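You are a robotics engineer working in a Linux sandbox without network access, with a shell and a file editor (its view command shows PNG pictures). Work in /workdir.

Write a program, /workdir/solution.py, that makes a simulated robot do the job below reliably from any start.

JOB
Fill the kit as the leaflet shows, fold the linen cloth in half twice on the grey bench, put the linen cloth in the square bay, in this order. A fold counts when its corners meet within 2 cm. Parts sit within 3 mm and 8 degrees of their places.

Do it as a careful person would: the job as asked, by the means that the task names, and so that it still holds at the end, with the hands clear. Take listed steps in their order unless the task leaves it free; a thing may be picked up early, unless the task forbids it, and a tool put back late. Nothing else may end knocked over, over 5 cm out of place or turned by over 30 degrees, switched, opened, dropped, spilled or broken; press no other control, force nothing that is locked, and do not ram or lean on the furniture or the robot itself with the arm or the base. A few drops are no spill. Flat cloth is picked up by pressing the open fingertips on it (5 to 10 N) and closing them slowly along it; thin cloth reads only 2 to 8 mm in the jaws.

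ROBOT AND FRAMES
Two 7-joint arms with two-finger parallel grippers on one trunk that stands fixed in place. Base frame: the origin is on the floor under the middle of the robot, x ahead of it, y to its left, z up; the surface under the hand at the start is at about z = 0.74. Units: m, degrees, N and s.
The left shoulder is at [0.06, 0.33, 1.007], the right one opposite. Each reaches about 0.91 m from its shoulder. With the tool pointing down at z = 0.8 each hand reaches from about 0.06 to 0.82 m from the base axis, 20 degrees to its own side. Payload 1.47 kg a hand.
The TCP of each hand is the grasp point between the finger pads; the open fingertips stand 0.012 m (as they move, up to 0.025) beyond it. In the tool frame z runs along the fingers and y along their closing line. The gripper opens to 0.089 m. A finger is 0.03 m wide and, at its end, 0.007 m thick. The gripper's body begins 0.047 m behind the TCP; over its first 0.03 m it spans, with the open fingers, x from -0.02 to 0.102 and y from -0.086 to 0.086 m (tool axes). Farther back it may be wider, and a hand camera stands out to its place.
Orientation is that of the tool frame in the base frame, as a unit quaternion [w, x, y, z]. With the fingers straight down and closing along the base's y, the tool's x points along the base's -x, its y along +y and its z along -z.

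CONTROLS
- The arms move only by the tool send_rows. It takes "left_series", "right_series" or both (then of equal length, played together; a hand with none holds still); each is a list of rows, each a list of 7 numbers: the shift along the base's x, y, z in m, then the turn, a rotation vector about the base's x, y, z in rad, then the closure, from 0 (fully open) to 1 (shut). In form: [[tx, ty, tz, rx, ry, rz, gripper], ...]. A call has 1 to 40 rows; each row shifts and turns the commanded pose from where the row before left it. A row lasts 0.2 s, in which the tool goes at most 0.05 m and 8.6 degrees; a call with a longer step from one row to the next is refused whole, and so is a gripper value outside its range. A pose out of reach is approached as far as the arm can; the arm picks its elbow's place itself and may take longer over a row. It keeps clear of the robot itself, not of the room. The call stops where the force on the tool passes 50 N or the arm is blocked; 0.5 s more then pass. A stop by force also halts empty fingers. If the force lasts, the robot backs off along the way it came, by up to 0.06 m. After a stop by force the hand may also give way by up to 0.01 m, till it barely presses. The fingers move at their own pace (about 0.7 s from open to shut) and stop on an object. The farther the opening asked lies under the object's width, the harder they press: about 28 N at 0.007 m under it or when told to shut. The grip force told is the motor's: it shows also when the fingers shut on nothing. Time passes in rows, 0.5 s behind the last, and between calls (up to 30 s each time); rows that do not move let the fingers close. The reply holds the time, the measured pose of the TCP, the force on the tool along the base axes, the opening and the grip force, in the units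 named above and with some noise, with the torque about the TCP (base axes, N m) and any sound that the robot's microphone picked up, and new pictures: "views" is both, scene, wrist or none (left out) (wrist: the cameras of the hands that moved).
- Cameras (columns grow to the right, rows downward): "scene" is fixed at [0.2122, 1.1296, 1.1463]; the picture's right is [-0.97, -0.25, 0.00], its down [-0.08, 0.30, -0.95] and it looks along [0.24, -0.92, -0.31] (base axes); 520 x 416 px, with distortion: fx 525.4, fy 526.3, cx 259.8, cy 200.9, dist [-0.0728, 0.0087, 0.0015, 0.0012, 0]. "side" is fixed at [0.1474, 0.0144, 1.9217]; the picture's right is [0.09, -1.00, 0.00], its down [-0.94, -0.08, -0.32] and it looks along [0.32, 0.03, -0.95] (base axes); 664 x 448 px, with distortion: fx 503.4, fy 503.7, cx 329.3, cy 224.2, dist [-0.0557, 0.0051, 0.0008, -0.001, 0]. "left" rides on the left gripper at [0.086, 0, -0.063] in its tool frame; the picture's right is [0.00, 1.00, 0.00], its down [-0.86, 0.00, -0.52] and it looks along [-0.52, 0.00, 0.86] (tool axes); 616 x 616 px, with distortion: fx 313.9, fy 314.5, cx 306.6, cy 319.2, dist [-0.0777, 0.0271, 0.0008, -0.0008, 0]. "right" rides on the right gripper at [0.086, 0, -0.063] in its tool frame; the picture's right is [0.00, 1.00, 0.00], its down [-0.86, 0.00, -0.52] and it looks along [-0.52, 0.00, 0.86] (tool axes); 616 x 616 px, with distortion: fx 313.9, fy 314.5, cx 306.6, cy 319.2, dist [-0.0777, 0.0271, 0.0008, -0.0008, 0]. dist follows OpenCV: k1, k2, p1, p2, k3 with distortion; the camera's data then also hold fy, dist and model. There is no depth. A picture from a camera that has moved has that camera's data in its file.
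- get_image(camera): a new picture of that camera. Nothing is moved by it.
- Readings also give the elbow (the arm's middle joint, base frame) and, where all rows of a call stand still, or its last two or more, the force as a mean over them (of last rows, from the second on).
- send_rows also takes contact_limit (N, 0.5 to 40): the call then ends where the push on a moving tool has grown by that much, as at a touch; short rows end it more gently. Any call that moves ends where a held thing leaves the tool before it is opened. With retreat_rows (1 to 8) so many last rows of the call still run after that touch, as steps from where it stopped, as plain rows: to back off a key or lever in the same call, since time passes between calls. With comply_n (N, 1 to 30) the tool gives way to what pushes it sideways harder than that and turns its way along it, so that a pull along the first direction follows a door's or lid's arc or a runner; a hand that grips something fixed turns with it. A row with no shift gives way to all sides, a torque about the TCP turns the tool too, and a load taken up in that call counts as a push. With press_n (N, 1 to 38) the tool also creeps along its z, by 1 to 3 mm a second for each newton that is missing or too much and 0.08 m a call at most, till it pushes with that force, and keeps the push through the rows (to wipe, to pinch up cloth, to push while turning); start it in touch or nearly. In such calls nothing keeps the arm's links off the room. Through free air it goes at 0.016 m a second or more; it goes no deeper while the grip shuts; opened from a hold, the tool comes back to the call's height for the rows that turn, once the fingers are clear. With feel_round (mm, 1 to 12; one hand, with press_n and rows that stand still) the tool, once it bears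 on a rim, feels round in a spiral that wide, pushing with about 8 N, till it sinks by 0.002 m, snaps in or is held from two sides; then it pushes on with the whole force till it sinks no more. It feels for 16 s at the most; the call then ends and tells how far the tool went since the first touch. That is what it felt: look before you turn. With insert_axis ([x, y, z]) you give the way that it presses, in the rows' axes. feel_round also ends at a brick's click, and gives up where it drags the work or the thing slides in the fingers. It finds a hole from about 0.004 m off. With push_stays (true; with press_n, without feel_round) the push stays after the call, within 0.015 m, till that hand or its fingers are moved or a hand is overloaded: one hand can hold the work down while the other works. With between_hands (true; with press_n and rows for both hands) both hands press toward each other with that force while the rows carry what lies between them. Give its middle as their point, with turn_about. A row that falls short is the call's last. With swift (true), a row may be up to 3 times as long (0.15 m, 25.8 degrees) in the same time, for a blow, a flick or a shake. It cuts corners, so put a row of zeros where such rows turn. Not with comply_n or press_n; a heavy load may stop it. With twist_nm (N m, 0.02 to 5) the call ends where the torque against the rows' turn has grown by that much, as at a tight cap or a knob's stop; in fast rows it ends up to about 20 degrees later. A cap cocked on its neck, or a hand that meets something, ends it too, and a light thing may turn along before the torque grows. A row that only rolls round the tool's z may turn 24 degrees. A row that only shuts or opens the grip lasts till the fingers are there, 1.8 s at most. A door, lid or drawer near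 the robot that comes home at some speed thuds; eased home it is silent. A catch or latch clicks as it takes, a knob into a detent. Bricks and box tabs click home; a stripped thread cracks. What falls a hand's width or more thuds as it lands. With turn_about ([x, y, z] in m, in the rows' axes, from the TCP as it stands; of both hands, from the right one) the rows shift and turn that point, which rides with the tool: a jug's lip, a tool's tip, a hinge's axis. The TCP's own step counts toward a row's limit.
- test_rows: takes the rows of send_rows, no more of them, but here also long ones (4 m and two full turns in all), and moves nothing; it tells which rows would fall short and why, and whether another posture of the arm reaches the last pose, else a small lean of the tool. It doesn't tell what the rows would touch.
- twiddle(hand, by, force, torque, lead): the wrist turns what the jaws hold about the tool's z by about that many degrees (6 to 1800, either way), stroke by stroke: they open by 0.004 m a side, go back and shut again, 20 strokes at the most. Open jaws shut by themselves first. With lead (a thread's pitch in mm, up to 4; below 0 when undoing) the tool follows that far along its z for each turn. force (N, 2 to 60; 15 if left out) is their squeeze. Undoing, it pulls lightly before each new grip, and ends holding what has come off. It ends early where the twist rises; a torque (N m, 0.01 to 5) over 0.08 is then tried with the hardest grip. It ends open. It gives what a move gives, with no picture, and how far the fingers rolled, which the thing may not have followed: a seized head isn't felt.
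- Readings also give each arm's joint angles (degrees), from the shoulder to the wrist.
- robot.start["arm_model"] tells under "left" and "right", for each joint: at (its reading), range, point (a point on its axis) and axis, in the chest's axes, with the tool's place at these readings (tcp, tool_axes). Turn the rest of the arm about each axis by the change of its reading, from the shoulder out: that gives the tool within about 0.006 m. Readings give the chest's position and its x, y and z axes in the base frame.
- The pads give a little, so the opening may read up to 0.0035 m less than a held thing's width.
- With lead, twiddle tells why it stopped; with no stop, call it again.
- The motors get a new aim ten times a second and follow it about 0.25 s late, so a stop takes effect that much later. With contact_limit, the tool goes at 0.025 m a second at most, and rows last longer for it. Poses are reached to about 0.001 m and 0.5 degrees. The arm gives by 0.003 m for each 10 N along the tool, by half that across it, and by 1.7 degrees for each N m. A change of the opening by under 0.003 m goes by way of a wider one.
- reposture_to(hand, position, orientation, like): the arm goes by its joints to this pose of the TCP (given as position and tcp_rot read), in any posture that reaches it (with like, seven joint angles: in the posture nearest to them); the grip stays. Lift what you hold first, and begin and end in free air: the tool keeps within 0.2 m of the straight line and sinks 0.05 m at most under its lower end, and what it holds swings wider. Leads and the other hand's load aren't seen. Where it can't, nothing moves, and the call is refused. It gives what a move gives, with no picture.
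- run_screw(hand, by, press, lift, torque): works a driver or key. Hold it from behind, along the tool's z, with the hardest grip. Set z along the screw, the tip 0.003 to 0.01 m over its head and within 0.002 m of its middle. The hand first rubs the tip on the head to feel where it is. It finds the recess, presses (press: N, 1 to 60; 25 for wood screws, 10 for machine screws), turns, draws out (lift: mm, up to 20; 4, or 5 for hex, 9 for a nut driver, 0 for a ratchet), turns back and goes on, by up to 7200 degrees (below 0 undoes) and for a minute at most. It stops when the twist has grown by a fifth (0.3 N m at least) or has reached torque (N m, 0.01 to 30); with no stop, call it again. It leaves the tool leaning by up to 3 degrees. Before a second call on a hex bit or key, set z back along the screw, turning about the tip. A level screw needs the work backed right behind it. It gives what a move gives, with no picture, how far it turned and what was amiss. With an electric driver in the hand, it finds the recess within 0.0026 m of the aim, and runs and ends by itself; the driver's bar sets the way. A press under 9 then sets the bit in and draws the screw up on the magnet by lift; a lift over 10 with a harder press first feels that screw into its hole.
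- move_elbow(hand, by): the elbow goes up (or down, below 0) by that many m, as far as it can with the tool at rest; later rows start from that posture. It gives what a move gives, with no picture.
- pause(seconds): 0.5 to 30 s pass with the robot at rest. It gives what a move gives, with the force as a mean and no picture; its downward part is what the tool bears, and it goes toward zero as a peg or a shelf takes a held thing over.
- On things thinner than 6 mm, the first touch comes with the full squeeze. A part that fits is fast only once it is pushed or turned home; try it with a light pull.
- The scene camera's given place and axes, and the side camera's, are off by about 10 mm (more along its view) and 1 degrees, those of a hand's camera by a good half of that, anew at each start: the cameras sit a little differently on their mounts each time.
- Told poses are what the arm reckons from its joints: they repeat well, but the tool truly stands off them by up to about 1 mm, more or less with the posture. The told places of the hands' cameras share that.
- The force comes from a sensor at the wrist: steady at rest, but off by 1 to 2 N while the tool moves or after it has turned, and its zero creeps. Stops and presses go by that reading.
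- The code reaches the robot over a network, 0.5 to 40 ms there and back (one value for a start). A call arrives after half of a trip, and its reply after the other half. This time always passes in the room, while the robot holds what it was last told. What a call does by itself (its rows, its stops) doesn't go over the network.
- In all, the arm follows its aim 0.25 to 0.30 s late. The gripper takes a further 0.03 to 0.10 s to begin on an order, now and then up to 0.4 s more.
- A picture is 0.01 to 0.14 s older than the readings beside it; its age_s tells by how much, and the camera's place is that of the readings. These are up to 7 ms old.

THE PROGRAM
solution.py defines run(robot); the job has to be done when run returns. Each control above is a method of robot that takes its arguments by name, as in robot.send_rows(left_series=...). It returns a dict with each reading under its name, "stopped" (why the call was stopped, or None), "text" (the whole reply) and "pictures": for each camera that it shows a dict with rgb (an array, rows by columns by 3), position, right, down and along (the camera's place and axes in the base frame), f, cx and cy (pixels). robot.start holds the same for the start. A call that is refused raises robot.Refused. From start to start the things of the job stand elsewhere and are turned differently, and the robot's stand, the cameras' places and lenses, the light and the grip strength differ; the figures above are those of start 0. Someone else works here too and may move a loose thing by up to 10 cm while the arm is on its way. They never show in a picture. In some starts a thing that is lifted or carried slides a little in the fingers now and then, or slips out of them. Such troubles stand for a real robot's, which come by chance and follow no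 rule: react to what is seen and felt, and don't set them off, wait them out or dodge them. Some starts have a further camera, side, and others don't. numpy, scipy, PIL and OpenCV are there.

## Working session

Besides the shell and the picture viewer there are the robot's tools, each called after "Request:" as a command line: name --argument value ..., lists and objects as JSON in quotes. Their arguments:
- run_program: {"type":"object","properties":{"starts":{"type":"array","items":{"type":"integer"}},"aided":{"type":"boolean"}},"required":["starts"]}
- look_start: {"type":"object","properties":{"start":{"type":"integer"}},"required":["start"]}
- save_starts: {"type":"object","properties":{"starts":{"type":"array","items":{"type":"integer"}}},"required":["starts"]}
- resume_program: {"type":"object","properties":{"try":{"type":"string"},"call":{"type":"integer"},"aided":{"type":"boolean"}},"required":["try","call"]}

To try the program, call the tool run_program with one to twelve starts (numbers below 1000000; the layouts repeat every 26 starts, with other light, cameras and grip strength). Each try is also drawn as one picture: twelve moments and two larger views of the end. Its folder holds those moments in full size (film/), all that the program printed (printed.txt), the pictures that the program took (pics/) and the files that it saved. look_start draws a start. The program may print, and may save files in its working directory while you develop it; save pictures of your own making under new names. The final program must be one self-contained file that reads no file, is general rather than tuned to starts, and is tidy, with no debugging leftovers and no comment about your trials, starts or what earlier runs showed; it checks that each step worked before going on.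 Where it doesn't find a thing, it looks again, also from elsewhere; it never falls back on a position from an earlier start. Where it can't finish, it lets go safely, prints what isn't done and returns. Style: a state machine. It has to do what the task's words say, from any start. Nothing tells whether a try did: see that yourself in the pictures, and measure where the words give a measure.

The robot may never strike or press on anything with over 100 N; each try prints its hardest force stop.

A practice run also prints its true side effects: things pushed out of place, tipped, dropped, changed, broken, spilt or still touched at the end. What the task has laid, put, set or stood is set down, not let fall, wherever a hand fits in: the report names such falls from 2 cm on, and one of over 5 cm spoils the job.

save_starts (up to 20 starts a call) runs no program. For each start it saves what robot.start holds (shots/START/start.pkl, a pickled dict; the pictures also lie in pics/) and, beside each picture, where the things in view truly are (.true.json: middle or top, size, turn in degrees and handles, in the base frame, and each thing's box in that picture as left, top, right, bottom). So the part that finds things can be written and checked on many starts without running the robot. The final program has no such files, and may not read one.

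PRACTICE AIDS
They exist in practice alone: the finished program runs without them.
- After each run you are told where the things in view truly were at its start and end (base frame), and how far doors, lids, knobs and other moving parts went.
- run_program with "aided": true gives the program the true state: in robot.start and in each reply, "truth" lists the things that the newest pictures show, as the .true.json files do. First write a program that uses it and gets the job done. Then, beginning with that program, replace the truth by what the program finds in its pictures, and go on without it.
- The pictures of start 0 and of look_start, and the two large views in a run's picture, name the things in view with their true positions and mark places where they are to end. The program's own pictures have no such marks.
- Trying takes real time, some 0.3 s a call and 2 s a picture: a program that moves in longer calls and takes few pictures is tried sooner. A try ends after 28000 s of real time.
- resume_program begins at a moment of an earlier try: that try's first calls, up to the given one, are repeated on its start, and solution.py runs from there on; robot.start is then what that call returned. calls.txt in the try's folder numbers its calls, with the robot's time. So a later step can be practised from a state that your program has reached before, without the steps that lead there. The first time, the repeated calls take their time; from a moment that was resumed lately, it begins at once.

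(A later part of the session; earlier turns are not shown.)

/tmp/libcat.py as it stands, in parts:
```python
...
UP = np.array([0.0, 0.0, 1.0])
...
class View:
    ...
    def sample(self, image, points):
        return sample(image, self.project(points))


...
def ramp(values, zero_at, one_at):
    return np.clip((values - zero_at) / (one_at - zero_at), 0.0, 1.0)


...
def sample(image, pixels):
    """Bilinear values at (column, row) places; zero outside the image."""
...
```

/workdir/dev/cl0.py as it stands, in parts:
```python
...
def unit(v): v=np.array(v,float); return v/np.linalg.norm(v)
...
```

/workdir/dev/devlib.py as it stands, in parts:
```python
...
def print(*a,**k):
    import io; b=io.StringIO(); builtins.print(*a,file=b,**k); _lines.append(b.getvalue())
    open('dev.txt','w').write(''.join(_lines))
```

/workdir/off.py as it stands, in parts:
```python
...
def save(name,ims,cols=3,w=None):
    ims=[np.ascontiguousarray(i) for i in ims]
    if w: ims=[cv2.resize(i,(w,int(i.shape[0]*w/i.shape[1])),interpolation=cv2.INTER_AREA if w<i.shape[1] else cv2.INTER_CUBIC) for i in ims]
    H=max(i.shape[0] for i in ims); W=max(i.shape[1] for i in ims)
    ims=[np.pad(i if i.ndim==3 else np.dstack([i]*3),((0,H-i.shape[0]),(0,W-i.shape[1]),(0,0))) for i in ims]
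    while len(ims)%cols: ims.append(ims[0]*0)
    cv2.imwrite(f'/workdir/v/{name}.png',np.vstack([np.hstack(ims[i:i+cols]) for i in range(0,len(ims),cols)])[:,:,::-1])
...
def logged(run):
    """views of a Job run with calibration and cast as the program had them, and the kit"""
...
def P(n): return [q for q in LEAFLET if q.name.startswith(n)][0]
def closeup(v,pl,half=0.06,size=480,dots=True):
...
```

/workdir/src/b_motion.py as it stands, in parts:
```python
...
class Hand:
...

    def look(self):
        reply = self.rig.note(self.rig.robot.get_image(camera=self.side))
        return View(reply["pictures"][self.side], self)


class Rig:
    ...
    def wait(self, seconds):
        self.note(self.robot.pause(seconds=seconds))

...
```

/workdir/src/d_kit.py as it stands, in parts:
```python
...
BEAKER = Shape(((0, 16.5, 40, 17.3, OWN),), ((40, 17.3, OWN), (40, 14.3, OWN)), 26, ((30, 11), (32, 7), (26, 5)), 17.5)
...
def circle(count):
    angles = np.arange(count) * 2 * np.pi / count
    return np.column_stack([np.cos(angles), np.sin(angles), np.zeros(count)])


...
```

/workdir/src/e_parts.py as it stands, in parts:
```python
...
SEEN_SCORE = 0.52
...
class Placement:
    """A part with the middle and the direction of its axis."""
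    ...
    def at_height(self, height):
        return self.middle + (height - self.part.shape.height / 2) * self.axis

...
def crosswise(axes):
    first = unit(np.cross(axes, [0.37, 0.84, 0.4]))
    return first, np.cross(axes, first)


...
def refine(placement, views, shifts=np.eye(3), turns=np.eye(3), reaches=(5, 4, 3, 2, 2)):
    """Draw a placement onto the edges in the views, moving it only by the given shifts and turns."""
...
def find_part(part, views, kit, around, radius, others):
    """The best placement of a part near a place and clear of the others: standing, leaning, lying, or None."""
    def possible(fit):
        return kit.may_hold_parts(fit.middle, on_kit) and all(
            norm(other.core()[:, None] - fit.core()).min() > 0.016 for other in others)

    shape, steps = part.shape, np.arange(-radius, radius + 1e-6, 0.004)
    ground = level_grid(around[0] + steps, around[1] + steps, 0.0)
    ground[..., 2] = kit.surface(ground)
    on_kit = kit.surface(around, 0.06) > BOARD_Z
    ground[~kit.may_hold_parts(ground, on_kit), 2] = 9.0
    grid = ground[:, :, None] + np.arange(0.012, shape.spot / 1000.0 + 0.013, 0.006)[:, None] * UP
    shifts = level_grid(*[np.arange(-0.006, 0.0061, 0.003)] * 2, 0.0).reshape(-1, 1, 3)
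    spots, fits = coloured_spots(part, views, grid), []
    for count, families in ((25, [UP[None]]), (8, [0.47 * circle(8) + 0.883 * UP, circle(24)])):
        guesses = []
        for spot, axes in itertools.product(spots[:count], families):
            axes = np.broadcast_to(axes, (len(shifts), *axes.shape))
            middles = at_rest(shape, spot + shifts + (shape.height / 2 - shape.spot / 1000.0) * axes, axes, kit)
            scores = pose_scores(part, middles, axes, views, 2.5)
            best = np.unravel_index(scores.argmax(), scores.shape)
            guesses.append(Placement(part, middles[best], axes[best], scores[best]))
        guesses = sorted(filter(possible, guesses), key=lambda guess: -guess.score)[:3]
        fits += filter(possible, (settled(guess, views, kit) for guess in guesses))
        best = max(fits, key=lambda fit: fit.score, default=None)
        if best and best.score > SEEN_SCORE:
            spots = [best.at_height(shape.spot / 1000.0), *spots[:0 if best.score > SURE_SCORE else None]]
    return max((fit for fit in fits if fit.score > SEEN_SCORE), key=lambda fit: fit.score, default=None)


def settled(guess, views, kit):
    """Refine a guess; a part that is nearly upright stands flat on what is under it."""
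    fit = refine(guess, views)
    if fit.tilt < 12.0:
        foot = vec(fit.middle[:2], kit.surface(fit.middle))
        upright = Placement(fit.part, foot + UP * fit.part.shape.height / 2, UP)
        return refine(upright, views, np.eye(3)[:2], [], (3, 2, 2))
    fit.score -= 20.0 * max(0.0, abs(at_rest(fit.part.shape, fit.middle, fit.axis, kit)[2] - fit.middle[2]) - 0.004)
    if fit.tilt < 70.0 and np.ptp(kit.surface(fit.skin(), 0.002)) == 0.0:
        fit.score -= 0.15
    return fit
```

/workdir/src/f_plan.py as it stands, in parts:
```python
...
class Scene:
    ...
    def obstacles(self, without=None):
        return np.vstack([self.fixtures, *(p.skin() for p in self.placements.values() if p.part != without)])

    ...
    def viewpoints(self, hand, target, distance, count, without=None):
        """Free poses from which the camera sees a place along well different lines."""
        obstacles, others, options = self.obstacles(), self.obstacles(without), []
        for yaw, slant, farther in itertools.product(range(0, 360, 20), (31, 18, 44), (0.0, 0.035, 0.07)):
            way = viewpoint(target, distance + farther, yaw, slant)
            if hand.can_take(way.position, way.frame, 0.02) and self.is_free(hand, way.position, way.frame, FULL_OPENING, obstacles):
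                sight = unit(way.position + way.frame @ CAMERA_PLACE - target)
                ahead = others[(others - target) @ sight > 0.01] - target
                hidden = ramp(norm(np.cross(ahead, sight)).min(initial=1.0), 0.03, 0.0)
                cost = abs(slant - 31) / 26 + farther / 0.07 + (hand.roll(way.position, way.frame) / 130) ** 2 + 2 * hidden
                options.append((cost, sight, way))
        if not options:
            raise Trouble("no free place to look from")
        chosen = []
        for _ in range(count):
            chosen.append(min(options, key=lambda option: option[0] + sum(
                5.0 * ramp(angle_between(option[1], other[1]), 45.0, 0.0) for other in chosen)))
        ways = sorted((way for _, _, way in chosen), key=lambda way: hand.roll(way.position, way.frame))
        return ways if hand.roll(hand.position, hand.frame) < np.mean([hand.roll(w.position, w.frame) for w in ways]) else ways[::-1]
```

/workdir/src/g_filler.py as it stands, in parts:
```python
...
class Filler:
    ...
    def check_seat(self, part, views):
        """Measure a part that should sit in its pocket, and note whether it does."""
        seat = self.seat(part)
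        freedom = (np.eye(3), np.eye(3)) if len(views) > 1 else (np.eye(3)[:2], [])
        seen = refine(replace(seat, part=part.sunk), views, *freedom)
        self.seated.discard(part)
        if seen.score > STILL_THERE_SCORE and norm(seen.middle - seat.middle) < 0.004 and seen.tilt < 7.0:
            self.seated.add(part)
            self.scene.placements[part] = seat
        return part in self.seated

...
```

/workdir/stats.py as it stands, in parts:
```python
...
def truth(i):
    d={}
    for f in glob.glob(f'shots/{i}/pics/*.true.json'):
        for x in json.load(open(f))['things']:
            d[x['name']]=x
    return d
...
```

Request:
run_program --starts '[1,2,14,18,25,31]' --aided true

```text
start 1: the program ran to its end; ended at 391 s after 199 calls; force stops 0; side effects: none; picture: runs/021_start1/film.png
truly, at the start (base frame, m): green gel jar middle [0.372, 0.578, 0.754], turned -56.0 degrees; blue gel jar middle [0.473, 0.486, 0.766], turned 29.0 degrees; pink gel jar middle [0.558, 0.46, 0.766], turned 113.0 degrees; purple gel jar middle [0.487, 0.593, 0.754], turned -105.0 degrees; beige gel jar middle [0.428, 0.582, 0.754], turned 170.0 degrees; ring mould middle [0.603, 0.355, 0.763], turned -153.0 degrees; mixing beaker middle [0.516, 0.394, 0.772], turned -8.0 degrees; gloss bottle middle [0.424, 0.376, 0.791], turned 116.0 degrees; yellow tint bottle middle [0.297, 0.356, 0.775], turned 19.0 degrees; red tint bottle middle [0.612, 0.558, 0.751], turned -180.0 degrees; small resin bottle middle [0.668, 0.463, 0.799], turned 97.0 degrees; linen cloth middle [0.47, -0.246, 0.757], its own corners [[0.534, -0.334, 0.741], [0.493, -0.249, 0.741], [0.43, -0.173, 0.741], [0.359, -0.285, 0.741]], 26% lying open; grey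 bench top [0.685, 0.255, 0.74], turned -90.0 degrees; square bay top [0.462, 0.044, 0.757], turned -90.0 degrees; class kit middle [0.462, 0.127, 0.762], turned -90.0 degrees; kit board middle [0.58, 0.225, 0.75], turned -90.0 degrees
truly, at the end (base frame, m): green gel jar middle [0.435, 0.165, 0.774], turned -146.0 degrees; blue gel jar middle [0.489, 0.165, 0.774], turned -1.0 degrees; pink gel jar middle [0.435, 0.273, 0.774], turned 54.0 degrees; purple gel jar middle [0.489, 0.273, 0.774], turned 180.0 degrees; beige gel jar middle [0.434, 0.219, 0.774], turned 95.0 degrees; ring mould middle [0.38, 0.165, 0.771], turned 117.0 degrees; mixing beaker middle [0.381, 0.273, 0.78], turned -38.0 degrees; gloss bottle middle [0.489, 0.219, 0.799], turned 116.0 degrees; yellow tint bottle middle [0.542, 0.165, 0.795], turned 22.0 degrees; red tint bottle middle [0.543, 0.273, 0.795], turned 31.0 degrees; small resin bottle middle [0.543, 0.218, 0.807], turned -68.0 degrees; linen cloth middle [0.47, -0.246, 0.757], its own corners [[0.534, -0.334, 0.741], [0.493, -0.249, 0.741], [0.43, -0.173, 0.741], [0.359, -0.285, 0.741]], 26% lying open; square bay top [0.462, 0.045, 0.757], turned -90.0 degrees; class kit middle [0.462, 0.128, 0.762], turned -90.0 degrees; kit board middle [0.58, 0.225, 0.75], turned -90.0 degrees; class kit leaflet middle [0.744, 0.225, 0.885], turned -90.0 degrees

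start 2: the program ran to its end; ended at 371 s after 195 calls; force stops 0; side effects: none; picture: runs/021_start2/film.png
truly, at the start (base frame, m): green gel jar middle [0.2, 0.454, 0.76], turned 131.0 degrees; blue gel jar middle [0.199, 0.259, 0.76], turned 169.0 degrees; pink gel jar middle [0.48, 0.487, 0.76], turned -24.0 degrees; purple gel jar middle [0.326, 0.443, 0.766], turned -90.0 degrees; beige gel jar middle [0.392, 0.505, 0.754], turned -85.0 degrees; ring mould middle [0.366, 0.33, 0.763], turned -70.0 degrees; mixing beaker middle [0.383, 0.424, 0.772], turned 170.0 degrees; gloss bottle middle [0.295, 0.376, 0.791], turned 142.0 degrees; yellow tint bottle middle [0.297, 0.496, 0.775], turned 105.0 degrees; red tint bottle middle [0.521, 0.418, 0.787], turned 25.0 degrees; small resin bottle middle [0.468, 0.34, 0.799], turned 2.0 degrees; linen cloth middle [0.431, -0.292, 0.754], its own corners [[0.472, -0.403, 0.741], [0.442, -0.321, 0.741], [0.407, -0.197, 0.741], [0.318, -0.243, 0.741]], 27% lying open; grey bench top [0.585, 0.205, 0.74], turned -90.0 degrees; square bay top [0.362, -0.006, 0.757], turned -90.0 degrees; class kit leaflet middle [0.644, 0.175, 0.885], turned -90.0 degrees; class kit middle [0.362, 0.077, 0.762], turned -90.0 degrees
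truly, at the end (base frame, m): green gel jar middle [0.334, 0.115, 0.774], turned -94.0 degrees; blue gel jar middle [0.388, 0.115, 0.774], turned 110.0 degrees; pink gel jar middle [0.334, 0.222, 0.774], turned -105.0 degrees; purple gel jar middle [0.388, 0.223, 0.774], turned -150.0 degrees; beige gel jar middle [0.334, 0.168, 0.774], turned -161.0 degrees; ring mould middle [0.281, 0.115, 0.771], turned -100.0 degrees; mixing beaker middle [0.28, 0.223, 0.78], turned 114.0 degrees; gloss bottle middle [0.388, 0.169, 0.799], turned 142.0 degrees; yellow tint bottle middle [0.442, 0.115, 0.795], turned 0.0 degrees; red tint bottle middle [0.442, 0.222, 0.795], turned -50.0 degrees; small resin bottle middle [0.443, 0.169, 0.807], turned -43.0 degrees; linen cloth middle [0.431, -0.292, 0.754], its own corners [[0.472, -0.403, 0.741], [0.442, -0.321, 0.741], [0.407, -0.197, 0.741], [0.318, -0.243, 0.741]], 27% lying open; square bay top [0.362, -0.005, 0.757], turned -90.0 degrees; class kit middle [0.362, 0.078, 0.762], turned -90.0 degrees; kit board middle [0.48, 0.175, 0.75], turned -90.0 degrees; class kit leaflet middle [0.644, 0.175, 0.885], turned -90.0 degrees

start 14: the program ran to its end; ended at 332 s after 174 calls; force stops 0; side effects: none; picture: runs/021_start14/film.png
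truly, at the start (base frame, m): green gel jar middle [0.531, 0.543, 0.754], turned -54.0 degrees; blue gel jar middle [0.389, 0.517, 0.754], turned 92.0 degrees; pink gel jar middle [0.334, 0.497, 0.754], turned 137.0 degrees; purple gel jar middle [0.462, 0.513, 0.754], turned 108.0 degrees; beige gel jar middle [0.363, 0.364, 0.766], turned 149.0 degrees; ring mould middle [0.426, 0.305, 0.763], turned -90.0 degrees; mixing beaker middle [0.581, 0.514, 0.757], turned -175.0 degrees; gloss bottle middle [0.614, 0.402, 0.791], turned 150.0 degrees; yellow tint bottle middle [0.574, 0.328, 0.787], turned 153.0 degrees; red tint bottle middle [0.41, 0.432, 0.787], turned 145.0 degrees; small resin bottle middle [0.333, 0.308, 0.799], turned 41.0 degrees; linen cloth middle [0.489, -0.232, 0.756], its own corners [[0.504, -0.355, 0.741], [0.498, -0.263, 0.741], [0.471, -0.141, 0.741], [0.374, -0.204, 0.741]], 28% lying open; grey bench top [0.685, 0.205, 0.74], turned -90.0 degrees; square bay top [0.462, -0.006, 0.757], turned -90.0 degrees; class kit middle [0.462, 0.077, 0.762], turned -90.0 degrees; kit board middle [0.58, 0.175, 0.75], turned -90.0 degrees
truly, at the end (base frame, m): green gel jar middle [0.435, 0.115, 0.774], turned -69.0 degrees; blue gel jar middle [0.489, 0.115, 0.774], turned 47.0 degrees; pink gel jar middle [0.435, 0.223, 0.774], turned 61.0 degrees; purple gel jar middle [0.489, 0.223, 0.774], turned 33.0 degrees; beige gel jar middle [0.436, 0.169, 0.774], turned 104.0 degrees; ring mould middle [0.381, 0.115, 0.771], turned -121.0 degrees; mixing beaker middle [0.382, 0.223, 0.78], turned -14.0 degrees; gloss bottle middle [0.489, 0.169, 0.799], turned 135.0 degrees; yellow tint bottle middle [0.544, 0.114, 0.795], turned 123.0 degrees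; red tint bottle middle [0.543, 0.223, 0.795], turned 70.0 degrees; small resin bottle middle [0.543, 0.168, 0.807], turned -4.0 degrees; linen cloth middle [0.489, -0.232, 0.756], its own corners [[0.504, -0.355, 0.741], [0.498, -0.263, 0.741], [0.471, -0.141, 0.741], [0.374, -0.204, 0.741]], 28% lying open; grey bench top [0.685, 0.205, 0.74], turned -90.0 degrees; square bay top [0.462, -0.005, 0.757], turned -90.0 degrees; class kit middle [0.462, 0.078, 0.762], turned -90.0 degrees; kit board middle [0.58, 0.175, 0.75], turned -90.0 degrees

start 18: the program ran to its end; ended at 443 s after 230 calls; force stops 0; side effects: none; picture: runs/021_start18/film.png
truly, at the start (base frame, m): green gel jar middle [0.528, 0.274, 0.766], turned -82.0 degrees; blue gel jar middle [0.445, 0.272, 0.766], turned 6.0 degrees; pink gel jar middle [0.491, 0.33, 0.766], turned 161.0 degrees; purple gel jar middle [0.335, 0.348, 0.766], turned 80.0 degrees; beige gel jar middle [0.598, 0.322, 0.766], turned -144.0 degrees; ring mould middle [0.371, 0.461, 0.751], turned 51.0 degrees; mixing beaker middle [0.414, 0.39, 0.772], turned -159.0 degrees; gloss bottle middle [0.477, 0.451, 0.779], turned -96.0 degrees; yellow tint bottle middle [0.547, 0.485, 0.775], turned -54.0 degrees; red tint bottle middle [0.64, 0.386, 0.787], turned -134.0 degrees; small resin bottle middle [0.573, 0.475, 0.754], turned -180.0 degrees; linen cloth middle [0.557, -0.357, 0.76], its own corners [[0.606, -0.461, 0.741], [0.576, -0.373, 0.741], [0.549, -0.287, 0.741], [0.445, -0.321, 0.742]], 25% lying open; grey bench top [0.685, 0.155, 0.74], turned -90.0 degrees; square bay top [0.462, -0.056, 0.757], turned -90.0 degrees; class kit middle [0.462, 0.027, 0.762], turned -90.0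 degrees; kit board middle [0.58, 0.125, 0.75], turned -90.0 degrees
truly, at the end (base frame, m): green gel jar middle [0.434, 0.065, 0.774], turned -82.0 degrees; blue gel jar middle [0.488, 0.064, 0.774], turned 4.0 degrees; pink gel jar middle [0.435, 0.173, 0.774], turned 118.0 degrees; purple gel jar middle [0.489, 0.173, 0.774], turned 35.0 degrees; beige gel jar middle [0.435, 0.119, 0.774], turned 140.0 degrees; ring mould middle [0.38, 0.065, 0.771], turned -8.0 degrees; mixing beaker middle [0.38, 0.173, 0.78], turned 154.0 degrees; gloss bottle middle [0.489, 0.119, 0.799], turned -111.0 degrees; yellow tint bottle middle [0.542, 0.065, 0.795], turned -145.0 degrees; red tint bottle middle [0.543, 0.172, 0.795], turned 166.0 degrees; small resin bottle middle [0.542, 0.119, 0.807], turned -1.0 degrees; linen cloth middle [0.557, -0.357, 0.76], its own corners [[0.606, -0.461, 0.741], [0.576, -0.373, 0.741], [0.549, -0.287, 0.741], [0.445, -0.321, 0.742]], 25% lying open; square bay top [0.461, -0.055, 0.757], turned -90.0 degrees; class kit middle [0.461, 0.028, 0.762], turned -90.0 degrees; kit board middle [0.58, 0.125, 0.75], turned -90.0 degrees; class kit leaflet middle [0.744, 0.125, 0.885], turned -90.0 degrees

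start 25: the program ran to its end; ended at 369 s after 189 calls; force stops 0; side effects: none; picture: runs/021_start25/film.png
truly, at the start (base frame, m): green gel jar middle [0.63, 0.354, 0.766], turned -18.0 degrees; blue gel jar middle [0.351, 0.388, 0.76], turned 112.0 degrees; pink gel jar middle [0.552, 0.357, 0.766], turned -22.0 degrees; purple gel jar middle [0.482, 0.493, 0.754], turned -11.0 degrees; beige gel jar middle [0.35, 0.454, 0.76], turned -9.0 degrees; ring mould middle [0.712, 0.464, 0.763], turned 16.0 degrees; mixing beaker middle [0.396, 0.541, 0.76], turned -64.0 degrees; gloss bottle middle [0.579, 0.495, 0.779], turned 13.0 degrees; yellow tint bottle middle [0.513, 0.54, 0.775], turned -87.0 degrees; red tint bottle middle [0.572, 0.409, 0.787], turned -150.0 degrees; small resin bottle middle [0.399, 0.295, 0.799], turned 54.0 degrees; linen cloth middle [0.569, -0.3, 0.756], its own corners [[0.658, -0.369, 0.741], [0.591, -0.298, 0.741], [0.492, -0.229, 0.741], [0.45, -0.331, 0.741]], 28% lying open; grey bench top [0.735, 0.205, 0.74], turned -90.0 degrees; square bay top [0.512, -0.006, 0.757], turned -90.0 degrees; class kit middle [0.512, 0.077, 0.762], turned -90.0 degrees; kit board middle [0.63, 0.175, 0.75], turned -90.0 degrees
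truly, at the end (base frame, m): green gel jar middle [0.485, 0.113, 0.774], turned 25.0 degrees; blue gel jar middle [0.538, 0.113, 0.774], turned -16.0 degrees; pink gel jar middle [0.484, 0.221, 0.774], turned -66.0 degrees; purple gel jar middle [0.539, 0.221, 0.774], turned -71.0 degrees; beige gel jar middle [0.484, 0.168, 0.774], turned -158.0 degrees; ring mould middle [0.43, 0.114, 0.771], turned 1.0 degrees; mixing beaker middle [0.431, 0.221, 0.78], turned -109.0 degrees; gloss bottle middle [0.539, 0.167, 0.799], turned -2.0 degrees; yellow tint bottle middle [0.593, 0.113, 0.795], turned -132.0 degrees; red tint bottle middle [0.593, 0.221, 0.795], turned 120.0 degrees; small resin bottle middle [0.593, 0.167, 0.807], turned 9.0 degrees; linen cloth middle [0.569, -0.3, 0.756], its own corners [[0.658, -0.369, 0.741], [0.591, -0.298, 0.741], [0.492, -0.229, 0.741], [0.45, -0.331, 0.741]], 28% lying open; square bay top [0.512, -0.007, 0.757], turned -90.0 degrees; class kit middle [0.512, 0.076, 0.762], turned -90.0 degrees; kit board middle [0.63, 0.175, 0.75], turned -90.0 degrees; class kit leaflet middle [0.794, 0.175, 0.885], turned -90.0 degrees

start 31: the program ran to its end; ended at 384 s after 194 calls; force stops 0; side effects: none; picture: runs/021_start31/film.png
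truly, at the start (base frame, m): green gel jar middle [0.34, 0.569, 0.766], turned -100.0 degrees; blue gel jar middle [0.301, 0.469, 0.761], turned -118.0 degrees; pink gel jar middle [0.331, 0.402, 0.766], turned 57.0 degrees; purple gel jar middle [0.556, 0.465, 0.766], turned -104.0 degrees; beige gel jar middle [0.448, 0.637, 0.754], turned 119.0 degrees; ring mould middle [0.378, 0.632, 0.751], turned -176.0 degrees; mixing beaker middle [0.408, 0.515, 0.772], turned 124.0 degrees; gloss bottle middle [0.415, 0.438, 0.791], turned 23.0 degrees; yellow tint bottle middle [0.629, 0.548, 0.787], turned 125.0 degrees; red tint bottle middle [0.5, 0.454, 0.787], turned 28.0 degrees; small resin bottle middle [0.587, 0.398, 0.799], turned 164.0 degrees; linen cloth middle [0.475, -0.222, 0.756], its own corners [[0.547, -0.303, 0.741], [0.5, -0.211, 0.74], [0.399, -0.146, 0.741], [0.361, -0.242, 0.741]], 27% lying open; grey bench top [0.685, 0.305, 0.74], turned -90.0 degrees; square bay top [0.462, 0.094, 0.757], turned -90.0 degrees; class kit middle [0.462, 0.177, 0.762], turned -90.0 degrees; kit board middle [0.58, 0.275, 0.75], turned -90.0 degrees
truly, at the end (base frame, m): green gel jar middle [0.434, 0.214, 0.774], turned -163.0 degrees; blue gel jar middle [0.489, 0.215, 0.774], turned 88.0 degrees; pink gel jar middle [0.434, 0.322, 0.774], turned -4.0 degrees; purple gel jar middle [0.489, 0.323, 0.774], turned -165.0 degrees; beige gel jar middle [0.434, 0.269, 0.774], turned 30.0 degrees; ring mould middle [0.38, 0.215, 0.771], turned 122.0 degrees; mixing beaker middle [0.381, 0.323, 0.78], turned 93.0 degrees; gloss bottle middle [0.489, 0.269, 0.799], turned 8.0 degrees; yellow tint bottle middle [0.543, 0.215, 0.795], turned 94.0 degrees; red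 tint bottle middle [0.543, 0.323, 0.795], turned -50.0 degrees; small resin bottle middle [0.543, 0.269, 0.807], turned 119.0 degrees; linen cloth middle [0.475, -0.222, 0.756], its own corners [[0.547, -0.303, 0.741], [0.5, -0.211, 0.74], [0.399, -0.146, 0.741], [0.361, -0.242, 0.741]], 27% lying open; grey bench top [0.685, 0.305, 0.74], turned -90.0 degrees; square bay top [0.461, 0.095, 0.757], turned -90.0 degrees; class kit middle [0.461, 0.178, 0.762], turned -90.0 degrees; kit board middle [0.58, 0.275, 0.75], turned -90.0 degrees
```

```bash
cd /workdir; for s in 1 2 14 18 25 31; do echo == $s; grep -E '^[A-Z_]+:|!|False|Not done|Traceback|search|recover' runs/021_start$s/dev.txt | cut -c1-170; done; echo; cat runs/021_*/dev.txt | grep inhand | awk '{$1="";$2="";print}' | tr -d '[]' | awk '{if ($1*$1+$2*$2+$3*$3>4) print}'; tail -12 runs/021_start14/dev.txt
```

```text
== 1
22 search_parts yellow tint bottle
  ! 77.8 ['the left tool went since the first touch: [-0.0037, -0.001, 0.0002]']
  ! 112.2 ['the left tool went since the first touch: [0.0022, -0.0023, -0.0115]']
PICK_PART: the fingers missed the green gel jar
236 recover_part green gel jar
INSPECT_PART: the green gel jar is not where it was
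243 recover_part green gel jar
244 search_parts green gel jar
== 2
22 search_parts yellow tint bottle
  ! 276.7 ['the left tool went since the first touch: [0.0006, -0.0022, -0.0115]']
== 14
22 search_parts yellow tint bottle
  ! 316.6 ['the left tool went since the first touch: [-0.001, 0.0002, -0.0115]']
== 18
22 search_parts yellow tint bottle
34 search_parts yellow tint bottle
PICK_PART: the fingers met something beside the yellow tint bottle
63 recover_part yellow tint bottle
INSPECT_PART: the small resin bottle is not where it was
103 recover_part small resin bottle
105 search_parts small resin bottle
115 search_parts small resin bottle
129 search_parts small resin bottle
143 search_parts small resin bottle
156 search_parts small resin bottle
170 search_parts small resin bottle
  ! 357.1 ['the left tool went since the first touch: [-0.0004, -0.0013, -0.0115]']
== 25
22 search_parts yellow tint bottle
PICK_PART: the fingers missed the green gel jar
207 recover_part green gel jar
  ! 328.2 ['the left tool went since the first touch: [-0.0013, 0.0011, -0.0113]']
== 31
21 search_parts yellow tint bottle
32 search_parts yellow tint bottle
  ! 77.9 ['the left tool went since the first touch: [-0.0023, -0.0016, -0.0117]']
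  ! 162.8 ['the left tool went since the first touch: [-0.0016, -0.0004, -0.0114]']
  ! 215.1 ['the left tool went since the first touch: [-0.0014, -0.0024, -0.0117]']
  ! 257.3 ['the left tool went since the first touch: [-0.0007, -0.0008, 0.0003]']
  ! 287.6 ['the left tool went since the first touch: [0.0004, -0.0015, -0.01]']
  ! 313.6 ['the left tool went since the first touch: [-0.0012, -0.0008, -0.0101]']
  ! 344.7 ['the left tool went since the first touch: [-0.0004, -0.0014, -0.0111]']

  -3.1 0.3 -4.9 1 open 27.2
  -2.6 -0.2 -2.6 0 open 34.0
  -1.9 -0.2 -4.7 0 open 43.6
   0.5 -0.7 -4.2 0 open 44.1
  -1.7 -0.1 -1.2 179 open 33.6
   2.3 0.6 -5.1 0 open 27.5
   3.6 0.6 -1.5 1 open 34.0
   1.9 1.1 -2.7 0 open 43.7
   1.1 0.1 -2.7 0 open 32.8
   1. -0.2 -3.9 0 open 23.9
  -1.3 -0.3 -3.1 0 open 33.7
   0.6 -0.3 -6.  0 open 34.0
320 check_kit 
   seat yell True 0.73 [ 0.4 -0.1 -0.1] 2 true [ 2.1 -1.1  0. ] 0
   seat smal True 0.74 [ 0.7 -0.3 -0.1] 0 true [ 1.1 -1.1  0. ] 0
   seat red  True 0.58 [0.8 0.6 0.2] 1 true [ 1.  -0.1  0. ] 0
   seat blue True 0.71 [-0.   1.  -0.4] 1 true [ 1.1 -0.2 -0.5] 0
   seat glos True 0.56 [ 0.7  0.6 -0.3] 1 true [ 1.1 -0.2  0. ] 0
   seat purp True 0.66 [ 0.3  0.5 -0.3] 1 true [ 1.  -0.2 -0.5] 0
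   seat gree True 0.75 [ 0.3  0.6 -0.4] 0 true [ 1.1 -0.3 -0.5] 0
   seat beig True 0.62 [ 0.9  0.5 -0.2] 1 true [ 2.1 -0.3 -0.5] 0
   seat pink True 0.62 [ 0.6  0.8 -0.2] 1 true [ 1.  -0.3 -0.5] 0
   seat ring True 0.68 [ 0.4  1.3 -0.2] 1 true [ 1.1 -0.4  0. ] 0
   seat mixi True 0.84 [ 0.7  0.5 -1.2] 1 true [ 2.  -0.4  0. ] 180
```

```bash
cd /workdir; for s in 1 2 14 18 25 31; do echo == $s; grep -E 'inhand' runs/021_start$s/dev.txt | sed 's/inhand true-prior//; s/open.*//' | tr -s ' ' | tr '\n' ' '; echo; done; cat > /tmp/a.py <<'E'
from off import *
ims=[]
p=P('mix')
for run in ('021_start14','021_start2'):
    V,kit=logged(run)
    W=[v for v in V if p.name in v.tag or v.tag.startswith('check')]
    print([v.tag for v in W])
    for v in W[:6]:
        t=v.all[p.name]; ims.append(closeup(v,Placement(p,np.array(t['centre']),UP),0.04,260,False))
print(t)
save('a',ims,6)
E
./py /tmp/a.py
```

```text
== 1
 [-0.3 -0.3 1.3] 0   [-3.1 0.3 -4.9] 1   [ 0.2 -0.6 -0.1] 1   [-2.6 -0.2 -2.6] 0   [-1.1 -0.3 0.5] 0   [-0.8 -0.2 0.1] 0   [-1.6 -0. 0.2] 0   [-1. -0. 0.3] 0   [-1.3 0.2 -0.6] 0   [-1.9 -0.2 -4.7] 0   [-1. -0. 0.1] 1  
== 2
 [-0.6 0.3 0.8] 0   [ 2.3 0.6 -5.1] 0   [0.9 0.3 0.3] 0   [ 3.6 0.6 -1.5] 1   [ 0.7 0.1 -1.1] 0   [1. 0.3 0.3] 0   [-0.5 -0.3 0.9] 2   [-0.3 0.7 -0.7] 0   [0.5 0.4 0.7] 1   [ 1.9 1.1 -2.7] 0   [ 1.1 0.1 -2.7] 0  
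== 14
 [ 1.6 0.2 -0.4] 0   [ 1. -0.2 -0.5] 0   [ 0.3 -0.8 -0.3] 0   [ 0.5 -0.2 0.2] 0   [0.5 0. 0.3] 0   [ 1.8 -0.7 0.4] 0   [ 1.5 -0.5 0.1] 0   [ 1. -0. -0.1] 0   [-0.3 -0.3 0.2] 0   [ 0.5 -0.7 -4.2] 0   [-1.7 -0.1 -1.2] 179  
== 18
 [-1.3 -0.3 0.2] 0   [0.9 0.2 0.1] 1   [ 1.8 0. -0.3] 0   [ 0.1 -0.3 -0.8] 0   [0.2 0.4 0.2] 0   [-1. -0.1 0.3] 0   [ 1.2 -0. 0.7] 0   [-0.8 0.2 -0.2] 0   [-1.2 -0.2 -0.6] 0   [-0.9 -0.5 0.5] 0   [0.7 0.1 0.1] 0  
== 25
 [-0.7 -0.5 -0.1] 0   [ 0.7 -0.4 -0.5] 0   [-0.3 -0.2 0.3] 0   [-0.2 -0. -0.5] 1   [ 1. -0.2 -3.9] 0   [-0.4 -0.3 -0.6] 0   [-0.3 -0.1 0.8] 0   [-0.8 0.6 0.7] 0   [ 0.6 -0.4 -0.7] 0   [-0.4 -0.2 0.2] 0   [ 0.8 -0.8 -0.9] 0  
== 31
 [-0.4 0.3 -1.1] 0   [ 0.3 -0.2 -0.4] 0   [ 0.3 -0.5 -0.4] 0   [-0.2 -0.5 -0.6] 1   [ 1. -0.3 -0.3] 0   [-1.3 -0.3 -3.1] 0   [-0.9 0.2 -0.6] 0   [ 0.6 -0.3 -6. ] 0   [-1.6 -0.1 -0.4] 0   [-0.9 0.1 -0.1] 1   [-0.1 -0. -1.1] 0  
['inspect_part mixing beaker', 'inspect_part mixing beaker', 'pick_part mixing beaker', 'put_part mixing beaker', 'put_part mixing beaker', 'check_kit ', 'check_kit ', 'check_kit ']
['pick_part mixing beaker', 'put_part mixing beaker', 'put_part mixing beaker', 'check_kit ', 'check_kit ', 'check_kit ']
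{'name': 'mixing beaker', 'centre': [0.28, 0.223, 0.78], 'size': [0.035, 0.033, 0.04], 'yaw': 114.0, 'tilt': 0, 'foot_top_z': [0.76, 0.8]}
```

View /workdir/v/a.png

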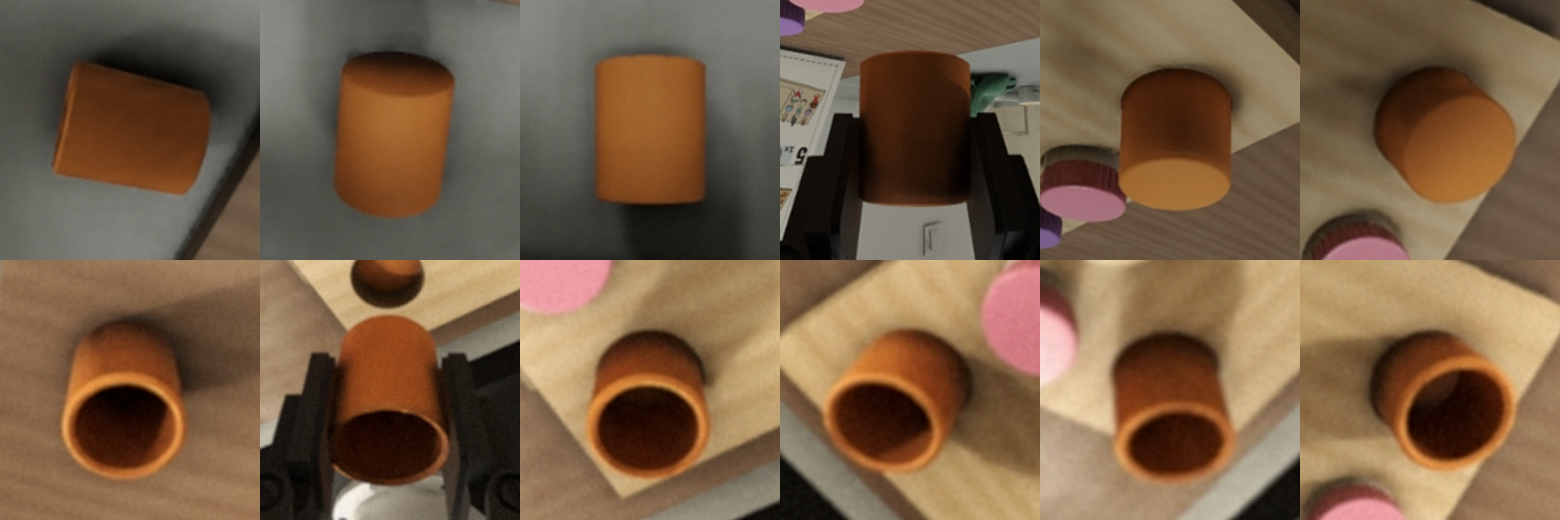

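```bash
cd /workdir; python3 - <<'E'
p='src/b_motion.py'; s=open(p).read()
s=s.replace('''    def look(self):
''','''    def look(self):
        self.rig.wait(0.5)
''')
open(p,'w').write(s)
p='src/e_parts.py'; s=open(p).read()
s=s.replace('''def settled(guess, views, kit):''','''def right_way_round(placement, views):
    """The beaker's outline does not tell its ends apart, but the open one is dark inside."""
    if placement.part.shape is not BEAKER and placement.part.shape.discs != BEAKER.discs:
        return placement
    ring, votes = circle(16)[:, :2] @ np.array(crosswise(placement.axis)), 0.0
    for view in views:
        side = np.sign((view.place - placement.middle) @ placement.axis)
        end = placement.middle + side * placement.axis * BEAKER.height / 2
        rim, inside = (np.median(view.sample(view.tones, end + share * BEAKER.radius * ring)[:, 0]) for share in (0.9, 0.45))
        votes += side * (rim - inside - 0.25) * ramp(abs(unit(view.place - end) @ placement.axis), 0.2, 0.6)
    return replace(placement, axis=-placement.axis) if votes < 0.0 else placement


def settled(guess, views, kit):''')
s=s.replace("if placement.part.shape is not BEAKER and placement.part.shape.discs != BEAKER.discs:","if placement.part.shape.discs != BEAKER.discs:")
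s=s.replace('''    return max((fit for fit in fits if fit.score > SEEN_SCORE), key=lambda fit: fit.score, default=None)
''','''    return right_way_round(best, views) if best and best.score > SEEN_SCORE else None
''')
open(p,'w').write(s)
p='src/g_filler.py'; s=open(p).read()
s=s.replace("seen = refine(replace(seat, part=part.sunk), views, *freedom)","seen = right_way_round(refine(replace(seat, part=part.sunk), views, *freedom), views)")
open(p,'w').write(s)
p='src/f_plan.py'; s=open(p).read()
s=s.replace('''        obstacles, others, options = self.obstacles(), self.obstacles(without), []
''','''        obstacles, others, options = self.obstacles(), self.obstacles(without), []
        ends = self.placements[without].axis * (1, 1, 0) if without and without.shape is BEAKER else np.zeros(3)
''')
s=s.replace("options.append((cost, sight, way))","options.append((cost - 5.0 * abs(sight @ ends), sight, way))")
open(p,'w').write(s)
E
cat > /tmp/a.py <<'E'
from off import *
p=P('mix')
for run in ('021_start14','021_start2','021_start1','021_start18','021_start25'):
    V,kit=logged(run); o=[]
    for v in V:
        t=v.truth.get(p.name)
        if not t or t['tilt'] not in(0,180) or v.tag.startswith('find'): continue
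        pl=refine(Placement(p,np.array(t['centre']),UP),[v],np.eye(3)[:2],[])
        if pl.score<0.5: continue
        ring=circle(16); end=pl.at_height(0.04)
        rim,ins=(np.median(v.sample(v.tones,end+s*0.0173*ring)[:,0]) for s in(0.9,0.45)); o.append(f"{t['tilt']}:{rim-ins:.2f}")
    print(run,*o[-22:])
E
./py /tmp/a.py; cat dev/cl0.py; cat dev/e3.py dev/e4.py
```

```text
021_start14 180:-0.05 180:0.01 180:-0.12 180:-0.05
021_start2 0:1.32 0:0.74 0:1.35 0:1.22 0:0.62 0:0.80 0:0.79 0:0.24 0:1.33 0:1.34 0:1.27 0:0.80 0:1.11 0:1.20 0:1.20 0:1.21 0:1.55 0:1.00 0:1.47 0:1.32 0:1.20 0:1.45
021_start1 0:1.34 0:0.62 0:0.00 0:0.00 0:1.20 0:1.24 0:1.27 0:1.24 0:1.32 0:1.21 0:1.11 0:1.28 0:1.28 0:1.23 0:1.32 0:1.30 0:1.14 0:1.32 0:1.37 0:1.19 0:1.16 0:1.48
021_start18 0:1.06 0:1.19 0:1.14 0:1.05 0:1.20 0:0.90 0:1.11 0:1.07 0:1.06 0:1.15 0:0.97 0:0.75 0:0.25 0:1.02 0:0.21 0:1.37 0:1.17 0:0.85 0:1.32 0:1.17 0:1.12 0:1.46
021_start25 0:1.09 0:1.24 0:0.10 0:1.12 0:0.97 0:1.04 0:1.14 0:1.22 0:0.00 0:-0.01 0:1.12 0:1.12 0:1.57 0:1.09 0:1.01 0:1.03 0:1.41 0:1.02 0:1.31 0:1.20 0:1.13 0:1.49
np.set_printoptions(precision=3,suppress=True,linewidth=200)
ZT=0.74
def unit(v): v=np.array(v,float); return v/np.linalg.norm(v)
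def yaw_for(close_dir,lo=-200):
    psi=np.degrees(np.arctan2(-close_dir[0],close_dir[1]))
    return (psi-lo)%180+lo
def tool(z,x):
    z=unit(z); x=unit(np.array(x,float)-np.dot(x,z)*z); return np.array([x,np.cross(z,x),z]).T
def tip(p,R): return np.array(p,float)-0.025*R[:,2]
class Cl(Bot):
    def send(s,h,rows,**kw):
        rep=Bot.send(s,h,rows,**kw); s.odd(rep); return rep
    def odd(s,rep):
        o=[l for l in rep['text'].split('\n') if not l.startswith(('left_','right_','chest','t:')) and 'joints allow' not in l]
        if o: print('  !',rep['t'],o)
    def both(s,wl,wr,ns,**kw):
        ser={}
        for h,way in (('left',wl),('right',wr)):
            p,R,g=s.pos(h),s.R(h),s.grip[h]; out=[]
            for w,n in zip(way,ns):
                p2=np.array(w[0],float) if w[0] is not None else p
                R2=w[1] if len(w)>1 and w[1] is not None else R
                g2=w[2] if len(w)>2 and w[2] is not None else g
                rv=Rot.from_matrix(R2@R.T).as_rotvec()
                for i in range(n): out.append([float(v) for v in (*((p2-p)/n),*(rv/n),g+(g2-g)*(i+1)/n)])
                p,R,g=p2,R2,g2
            ser[h]=out; s.grip[h]=g
        for i in range(0,sum(ns),40):
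            rep=s.note(s.r.send_rows(left_series=ser['left'][i:i+40],right_series=ser['right'][i:i+40],views='none',**kw)); s.odd(rep)
        return rep
    def corners(s,tag=None):
        c=s.truth['linen cloth']
        if tag: print(tag,'t',s.last['t'],c['own_corners'],c['lies_open'],c['top_z'])
        return np.array(c['own_corners'])
    def centre(s): return np.array(s.truth['linen cloth']['centre'])
    def pinch(s,h,p,R,g=0.6,n=7,zt=ZT,rows=10):
        q=s.pos(h); low=0.015*abs(R[2,0])
        t=tip([p[0],p[1],zt+0.003+low],R)
        s.go(h,([q[0],q[1],max(q[2],0.85)],None),([t[0],t[1],0.85],R,g),(t,None,g))
        rep=s.send(h,[[0,0,0,0,0,0,g]]*3+[[0,0,0,0,0,0,x] for x in np.linspace(g,1,rows)],press_n=n,insert_axis=[0,0,-1])
        print('  pinch',h,np.array(p[:2]),'z',rep[h+'_position'][2],'open',rep[h+'_opening'],rep[h+'_contact_force'])
        return rep[h+'_opening']
    def release(s,h,g=0.6):
        s.go(h,(None,None,g),(None,None,g),(s.pos(h)+[0,0,0.08],None,g),step=0.02)
    def look(s,c=None,z=0.97):
        c=s.centre() if c is None else c
        s.go('right',([c[0],c[1],z],down(-180,-25),0)); return s.pic('right')
    def J(s): print('  J',s.last['left_joint angles'],s.last['right_joint angles'],s.last['right_elbow'])
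def pinch2(b,pl,RL,pr,RR,g=0.6,n=20):
    tl=tip([*pl,ZT+0.003+0.015*abs(RL[2,0])],RL); tr=tip([*pr,ZT+0.003+0.015*abs(RR[2,0])],RR)
    b.both([(tl+[0,0,0.07],RL,g),(tl,RL,g)],[(tr+[0,0,0.07],RR,g),(tr,RR,g)],[n,4])
    rows=[[0,0,0,0,0,0,g]]*3+[[0,0,0,0,0,0,x] for x in np.linspace(g,1,8)]
    for h in ('left','right'):
        rep=b.send(h,rows,press_n=7,insert_axis=[0,0,-1]); print(' pinch',h,rep['t'],rep[h+'_opening'],rep[h+'_position'],rep[h+'_contact_force'])
def tool_y(y,tilt):
    yaw=np.degrees(np.arctan2(-y[0],y[1])); return down(yaw,-tilt)
def diags(C): return [unit(unit((C[(i+1)%4]-C[i])[:2])+unit((C[i-1]-C[i])[:2])) for i in range(4)]
def run(robot):
    b=Cl(robot); h='right'
    K=np.array(b.truth['class kit']['centre']); yc=K[1]-0.40; x0=K[0]-0.167
    b.go(h,([0.50,-0.25,1.0],down(-60)))
    C=b.corners(); i=3
    for it in range(6):
        C=b.corners(); d=unit((b.centre()-C[i])[:2])
        yaw=yaw_for(d)
        b.pinch(h,C[i,:2]+d*0.018,yaw)
        p=b.pos(h)
        Y=[-90,-180,-90,-135,-45,-90][it]
        b.go(h,(p+[0,0,0.05],None),([0.62,yc,1.13],down(Y)),step=0.03)
        b.corners('hang')
        b.go(h,([0.68,yc,1.085],None),([0.60,yc,0.97],None),([x0+0.08,yc,0.80],None),([x0+0.03,yc,0.775],None),step=0.025)
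        b.release(h); b.look(); b.corners('laid')
        i=(i+2)%4
def run(robot):
    b=Cl(robot); h='right'
    K=np.array(b.truth['class kit']['centre']); yb=K[1]-0.197; x0=K[0]-0.167
    b.go(h,([0.50,-0.25,1.0],down(-60)))
    b.go('left',([0.45,0.45,1.08],down(-80)),([0.45,0.3,1.08],down(-160)),([0.45,yb+0.12,1.02],down(-250,-45)))
    i=3
    C=b.corners('s'); d=unit((b.centre()-C[i])[:2])
    b.pinch(h,C[i,:2]+d*0.018,down(yaw_for(d)))
    H=np.array([x0+0.12,yb-0.18,1.15])
    b.go(h,(b.pos(h)+[0,0,0.05],None),(H,down(-180)),step=0.03)
    robot.pause(seconds=2); b.pic('left')
    C=b.corners('hang')
    j=max((0,2),key=lambda k:np.linalg.norm((C[k]-H)[:2])); a=np.degrees(np.arctan2(*(C[j]-H)[1::-1]))
    t=(110-a+180)%360-180; print('turn',j,a,t)
    t=np.clip(t,-160,160)
    b.go(h,(H,down(-180+t/2)),(H,down(-180+t))); b.note(robot.pause(seconds=2)); b.pic('left')
    C=b.corners('hang2')
    out=unit([*(C[j]-C[(j+2)%4])[:2],0]); out=unit([*(C[j]-H)[:2],0])
    R=tool(-out*np.sin(1.0)+[0,0,-np.cos(1.0)],[0,0,1])
    P=C[j]+[0,0,0.012]-0.005*R[:,2]
    b.go('left',(P-0.08*R[:,2],R,0.3)); b.pic('left'); b.J()
    b.go('left',(P,R,0.3),step=0.02); b.pic('left'); b.corners('near')
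    b.go('left',(None,None,1),(None,None,1),(None,None,1)); print(b.last['left_opening']); b.pic('left'); b.corners('held')
    RL=down(-270,-35); RR=down(-90,0)
    yl=yb-0.04; yr=yl-0.215
    L=lambda x,z:(tip([x,yl,z],RL),RL); Rr=lambda x,z:(tip([x,yr,z],RR),RR)
    b.both([L(x0+0.2,1.05)],[Rr(x0+0.2,1.05)],[25]); b.corners('up'); b.pic('scene'); b.pic('side'); b.J()
    b.both([L(x0+0.28,1.0),L(x0+0.28,0.97),L(x0+0.18,0.86),L(x0+0.07,0.775),L(x0+0.03,0.755)],[Rr(x0+0.28,1.0),Rr(x0+0.28,0.97),Rr(x0+0.18,0.86),Rr(x0+0.07,0.775),Rr(x0+0.03,0.755)],[6,3,7,7,3]); b.corners('laid')
    b.both([(None,None,0.6),(None,None),L(x0,0.85)],[(None,None,0.6),(None,None),Rr(x0,0.85)],[2,2,4]); b.corners('free')
    b.go('left',([0.42,yb+0.15,1.0],None)); b.look()
```

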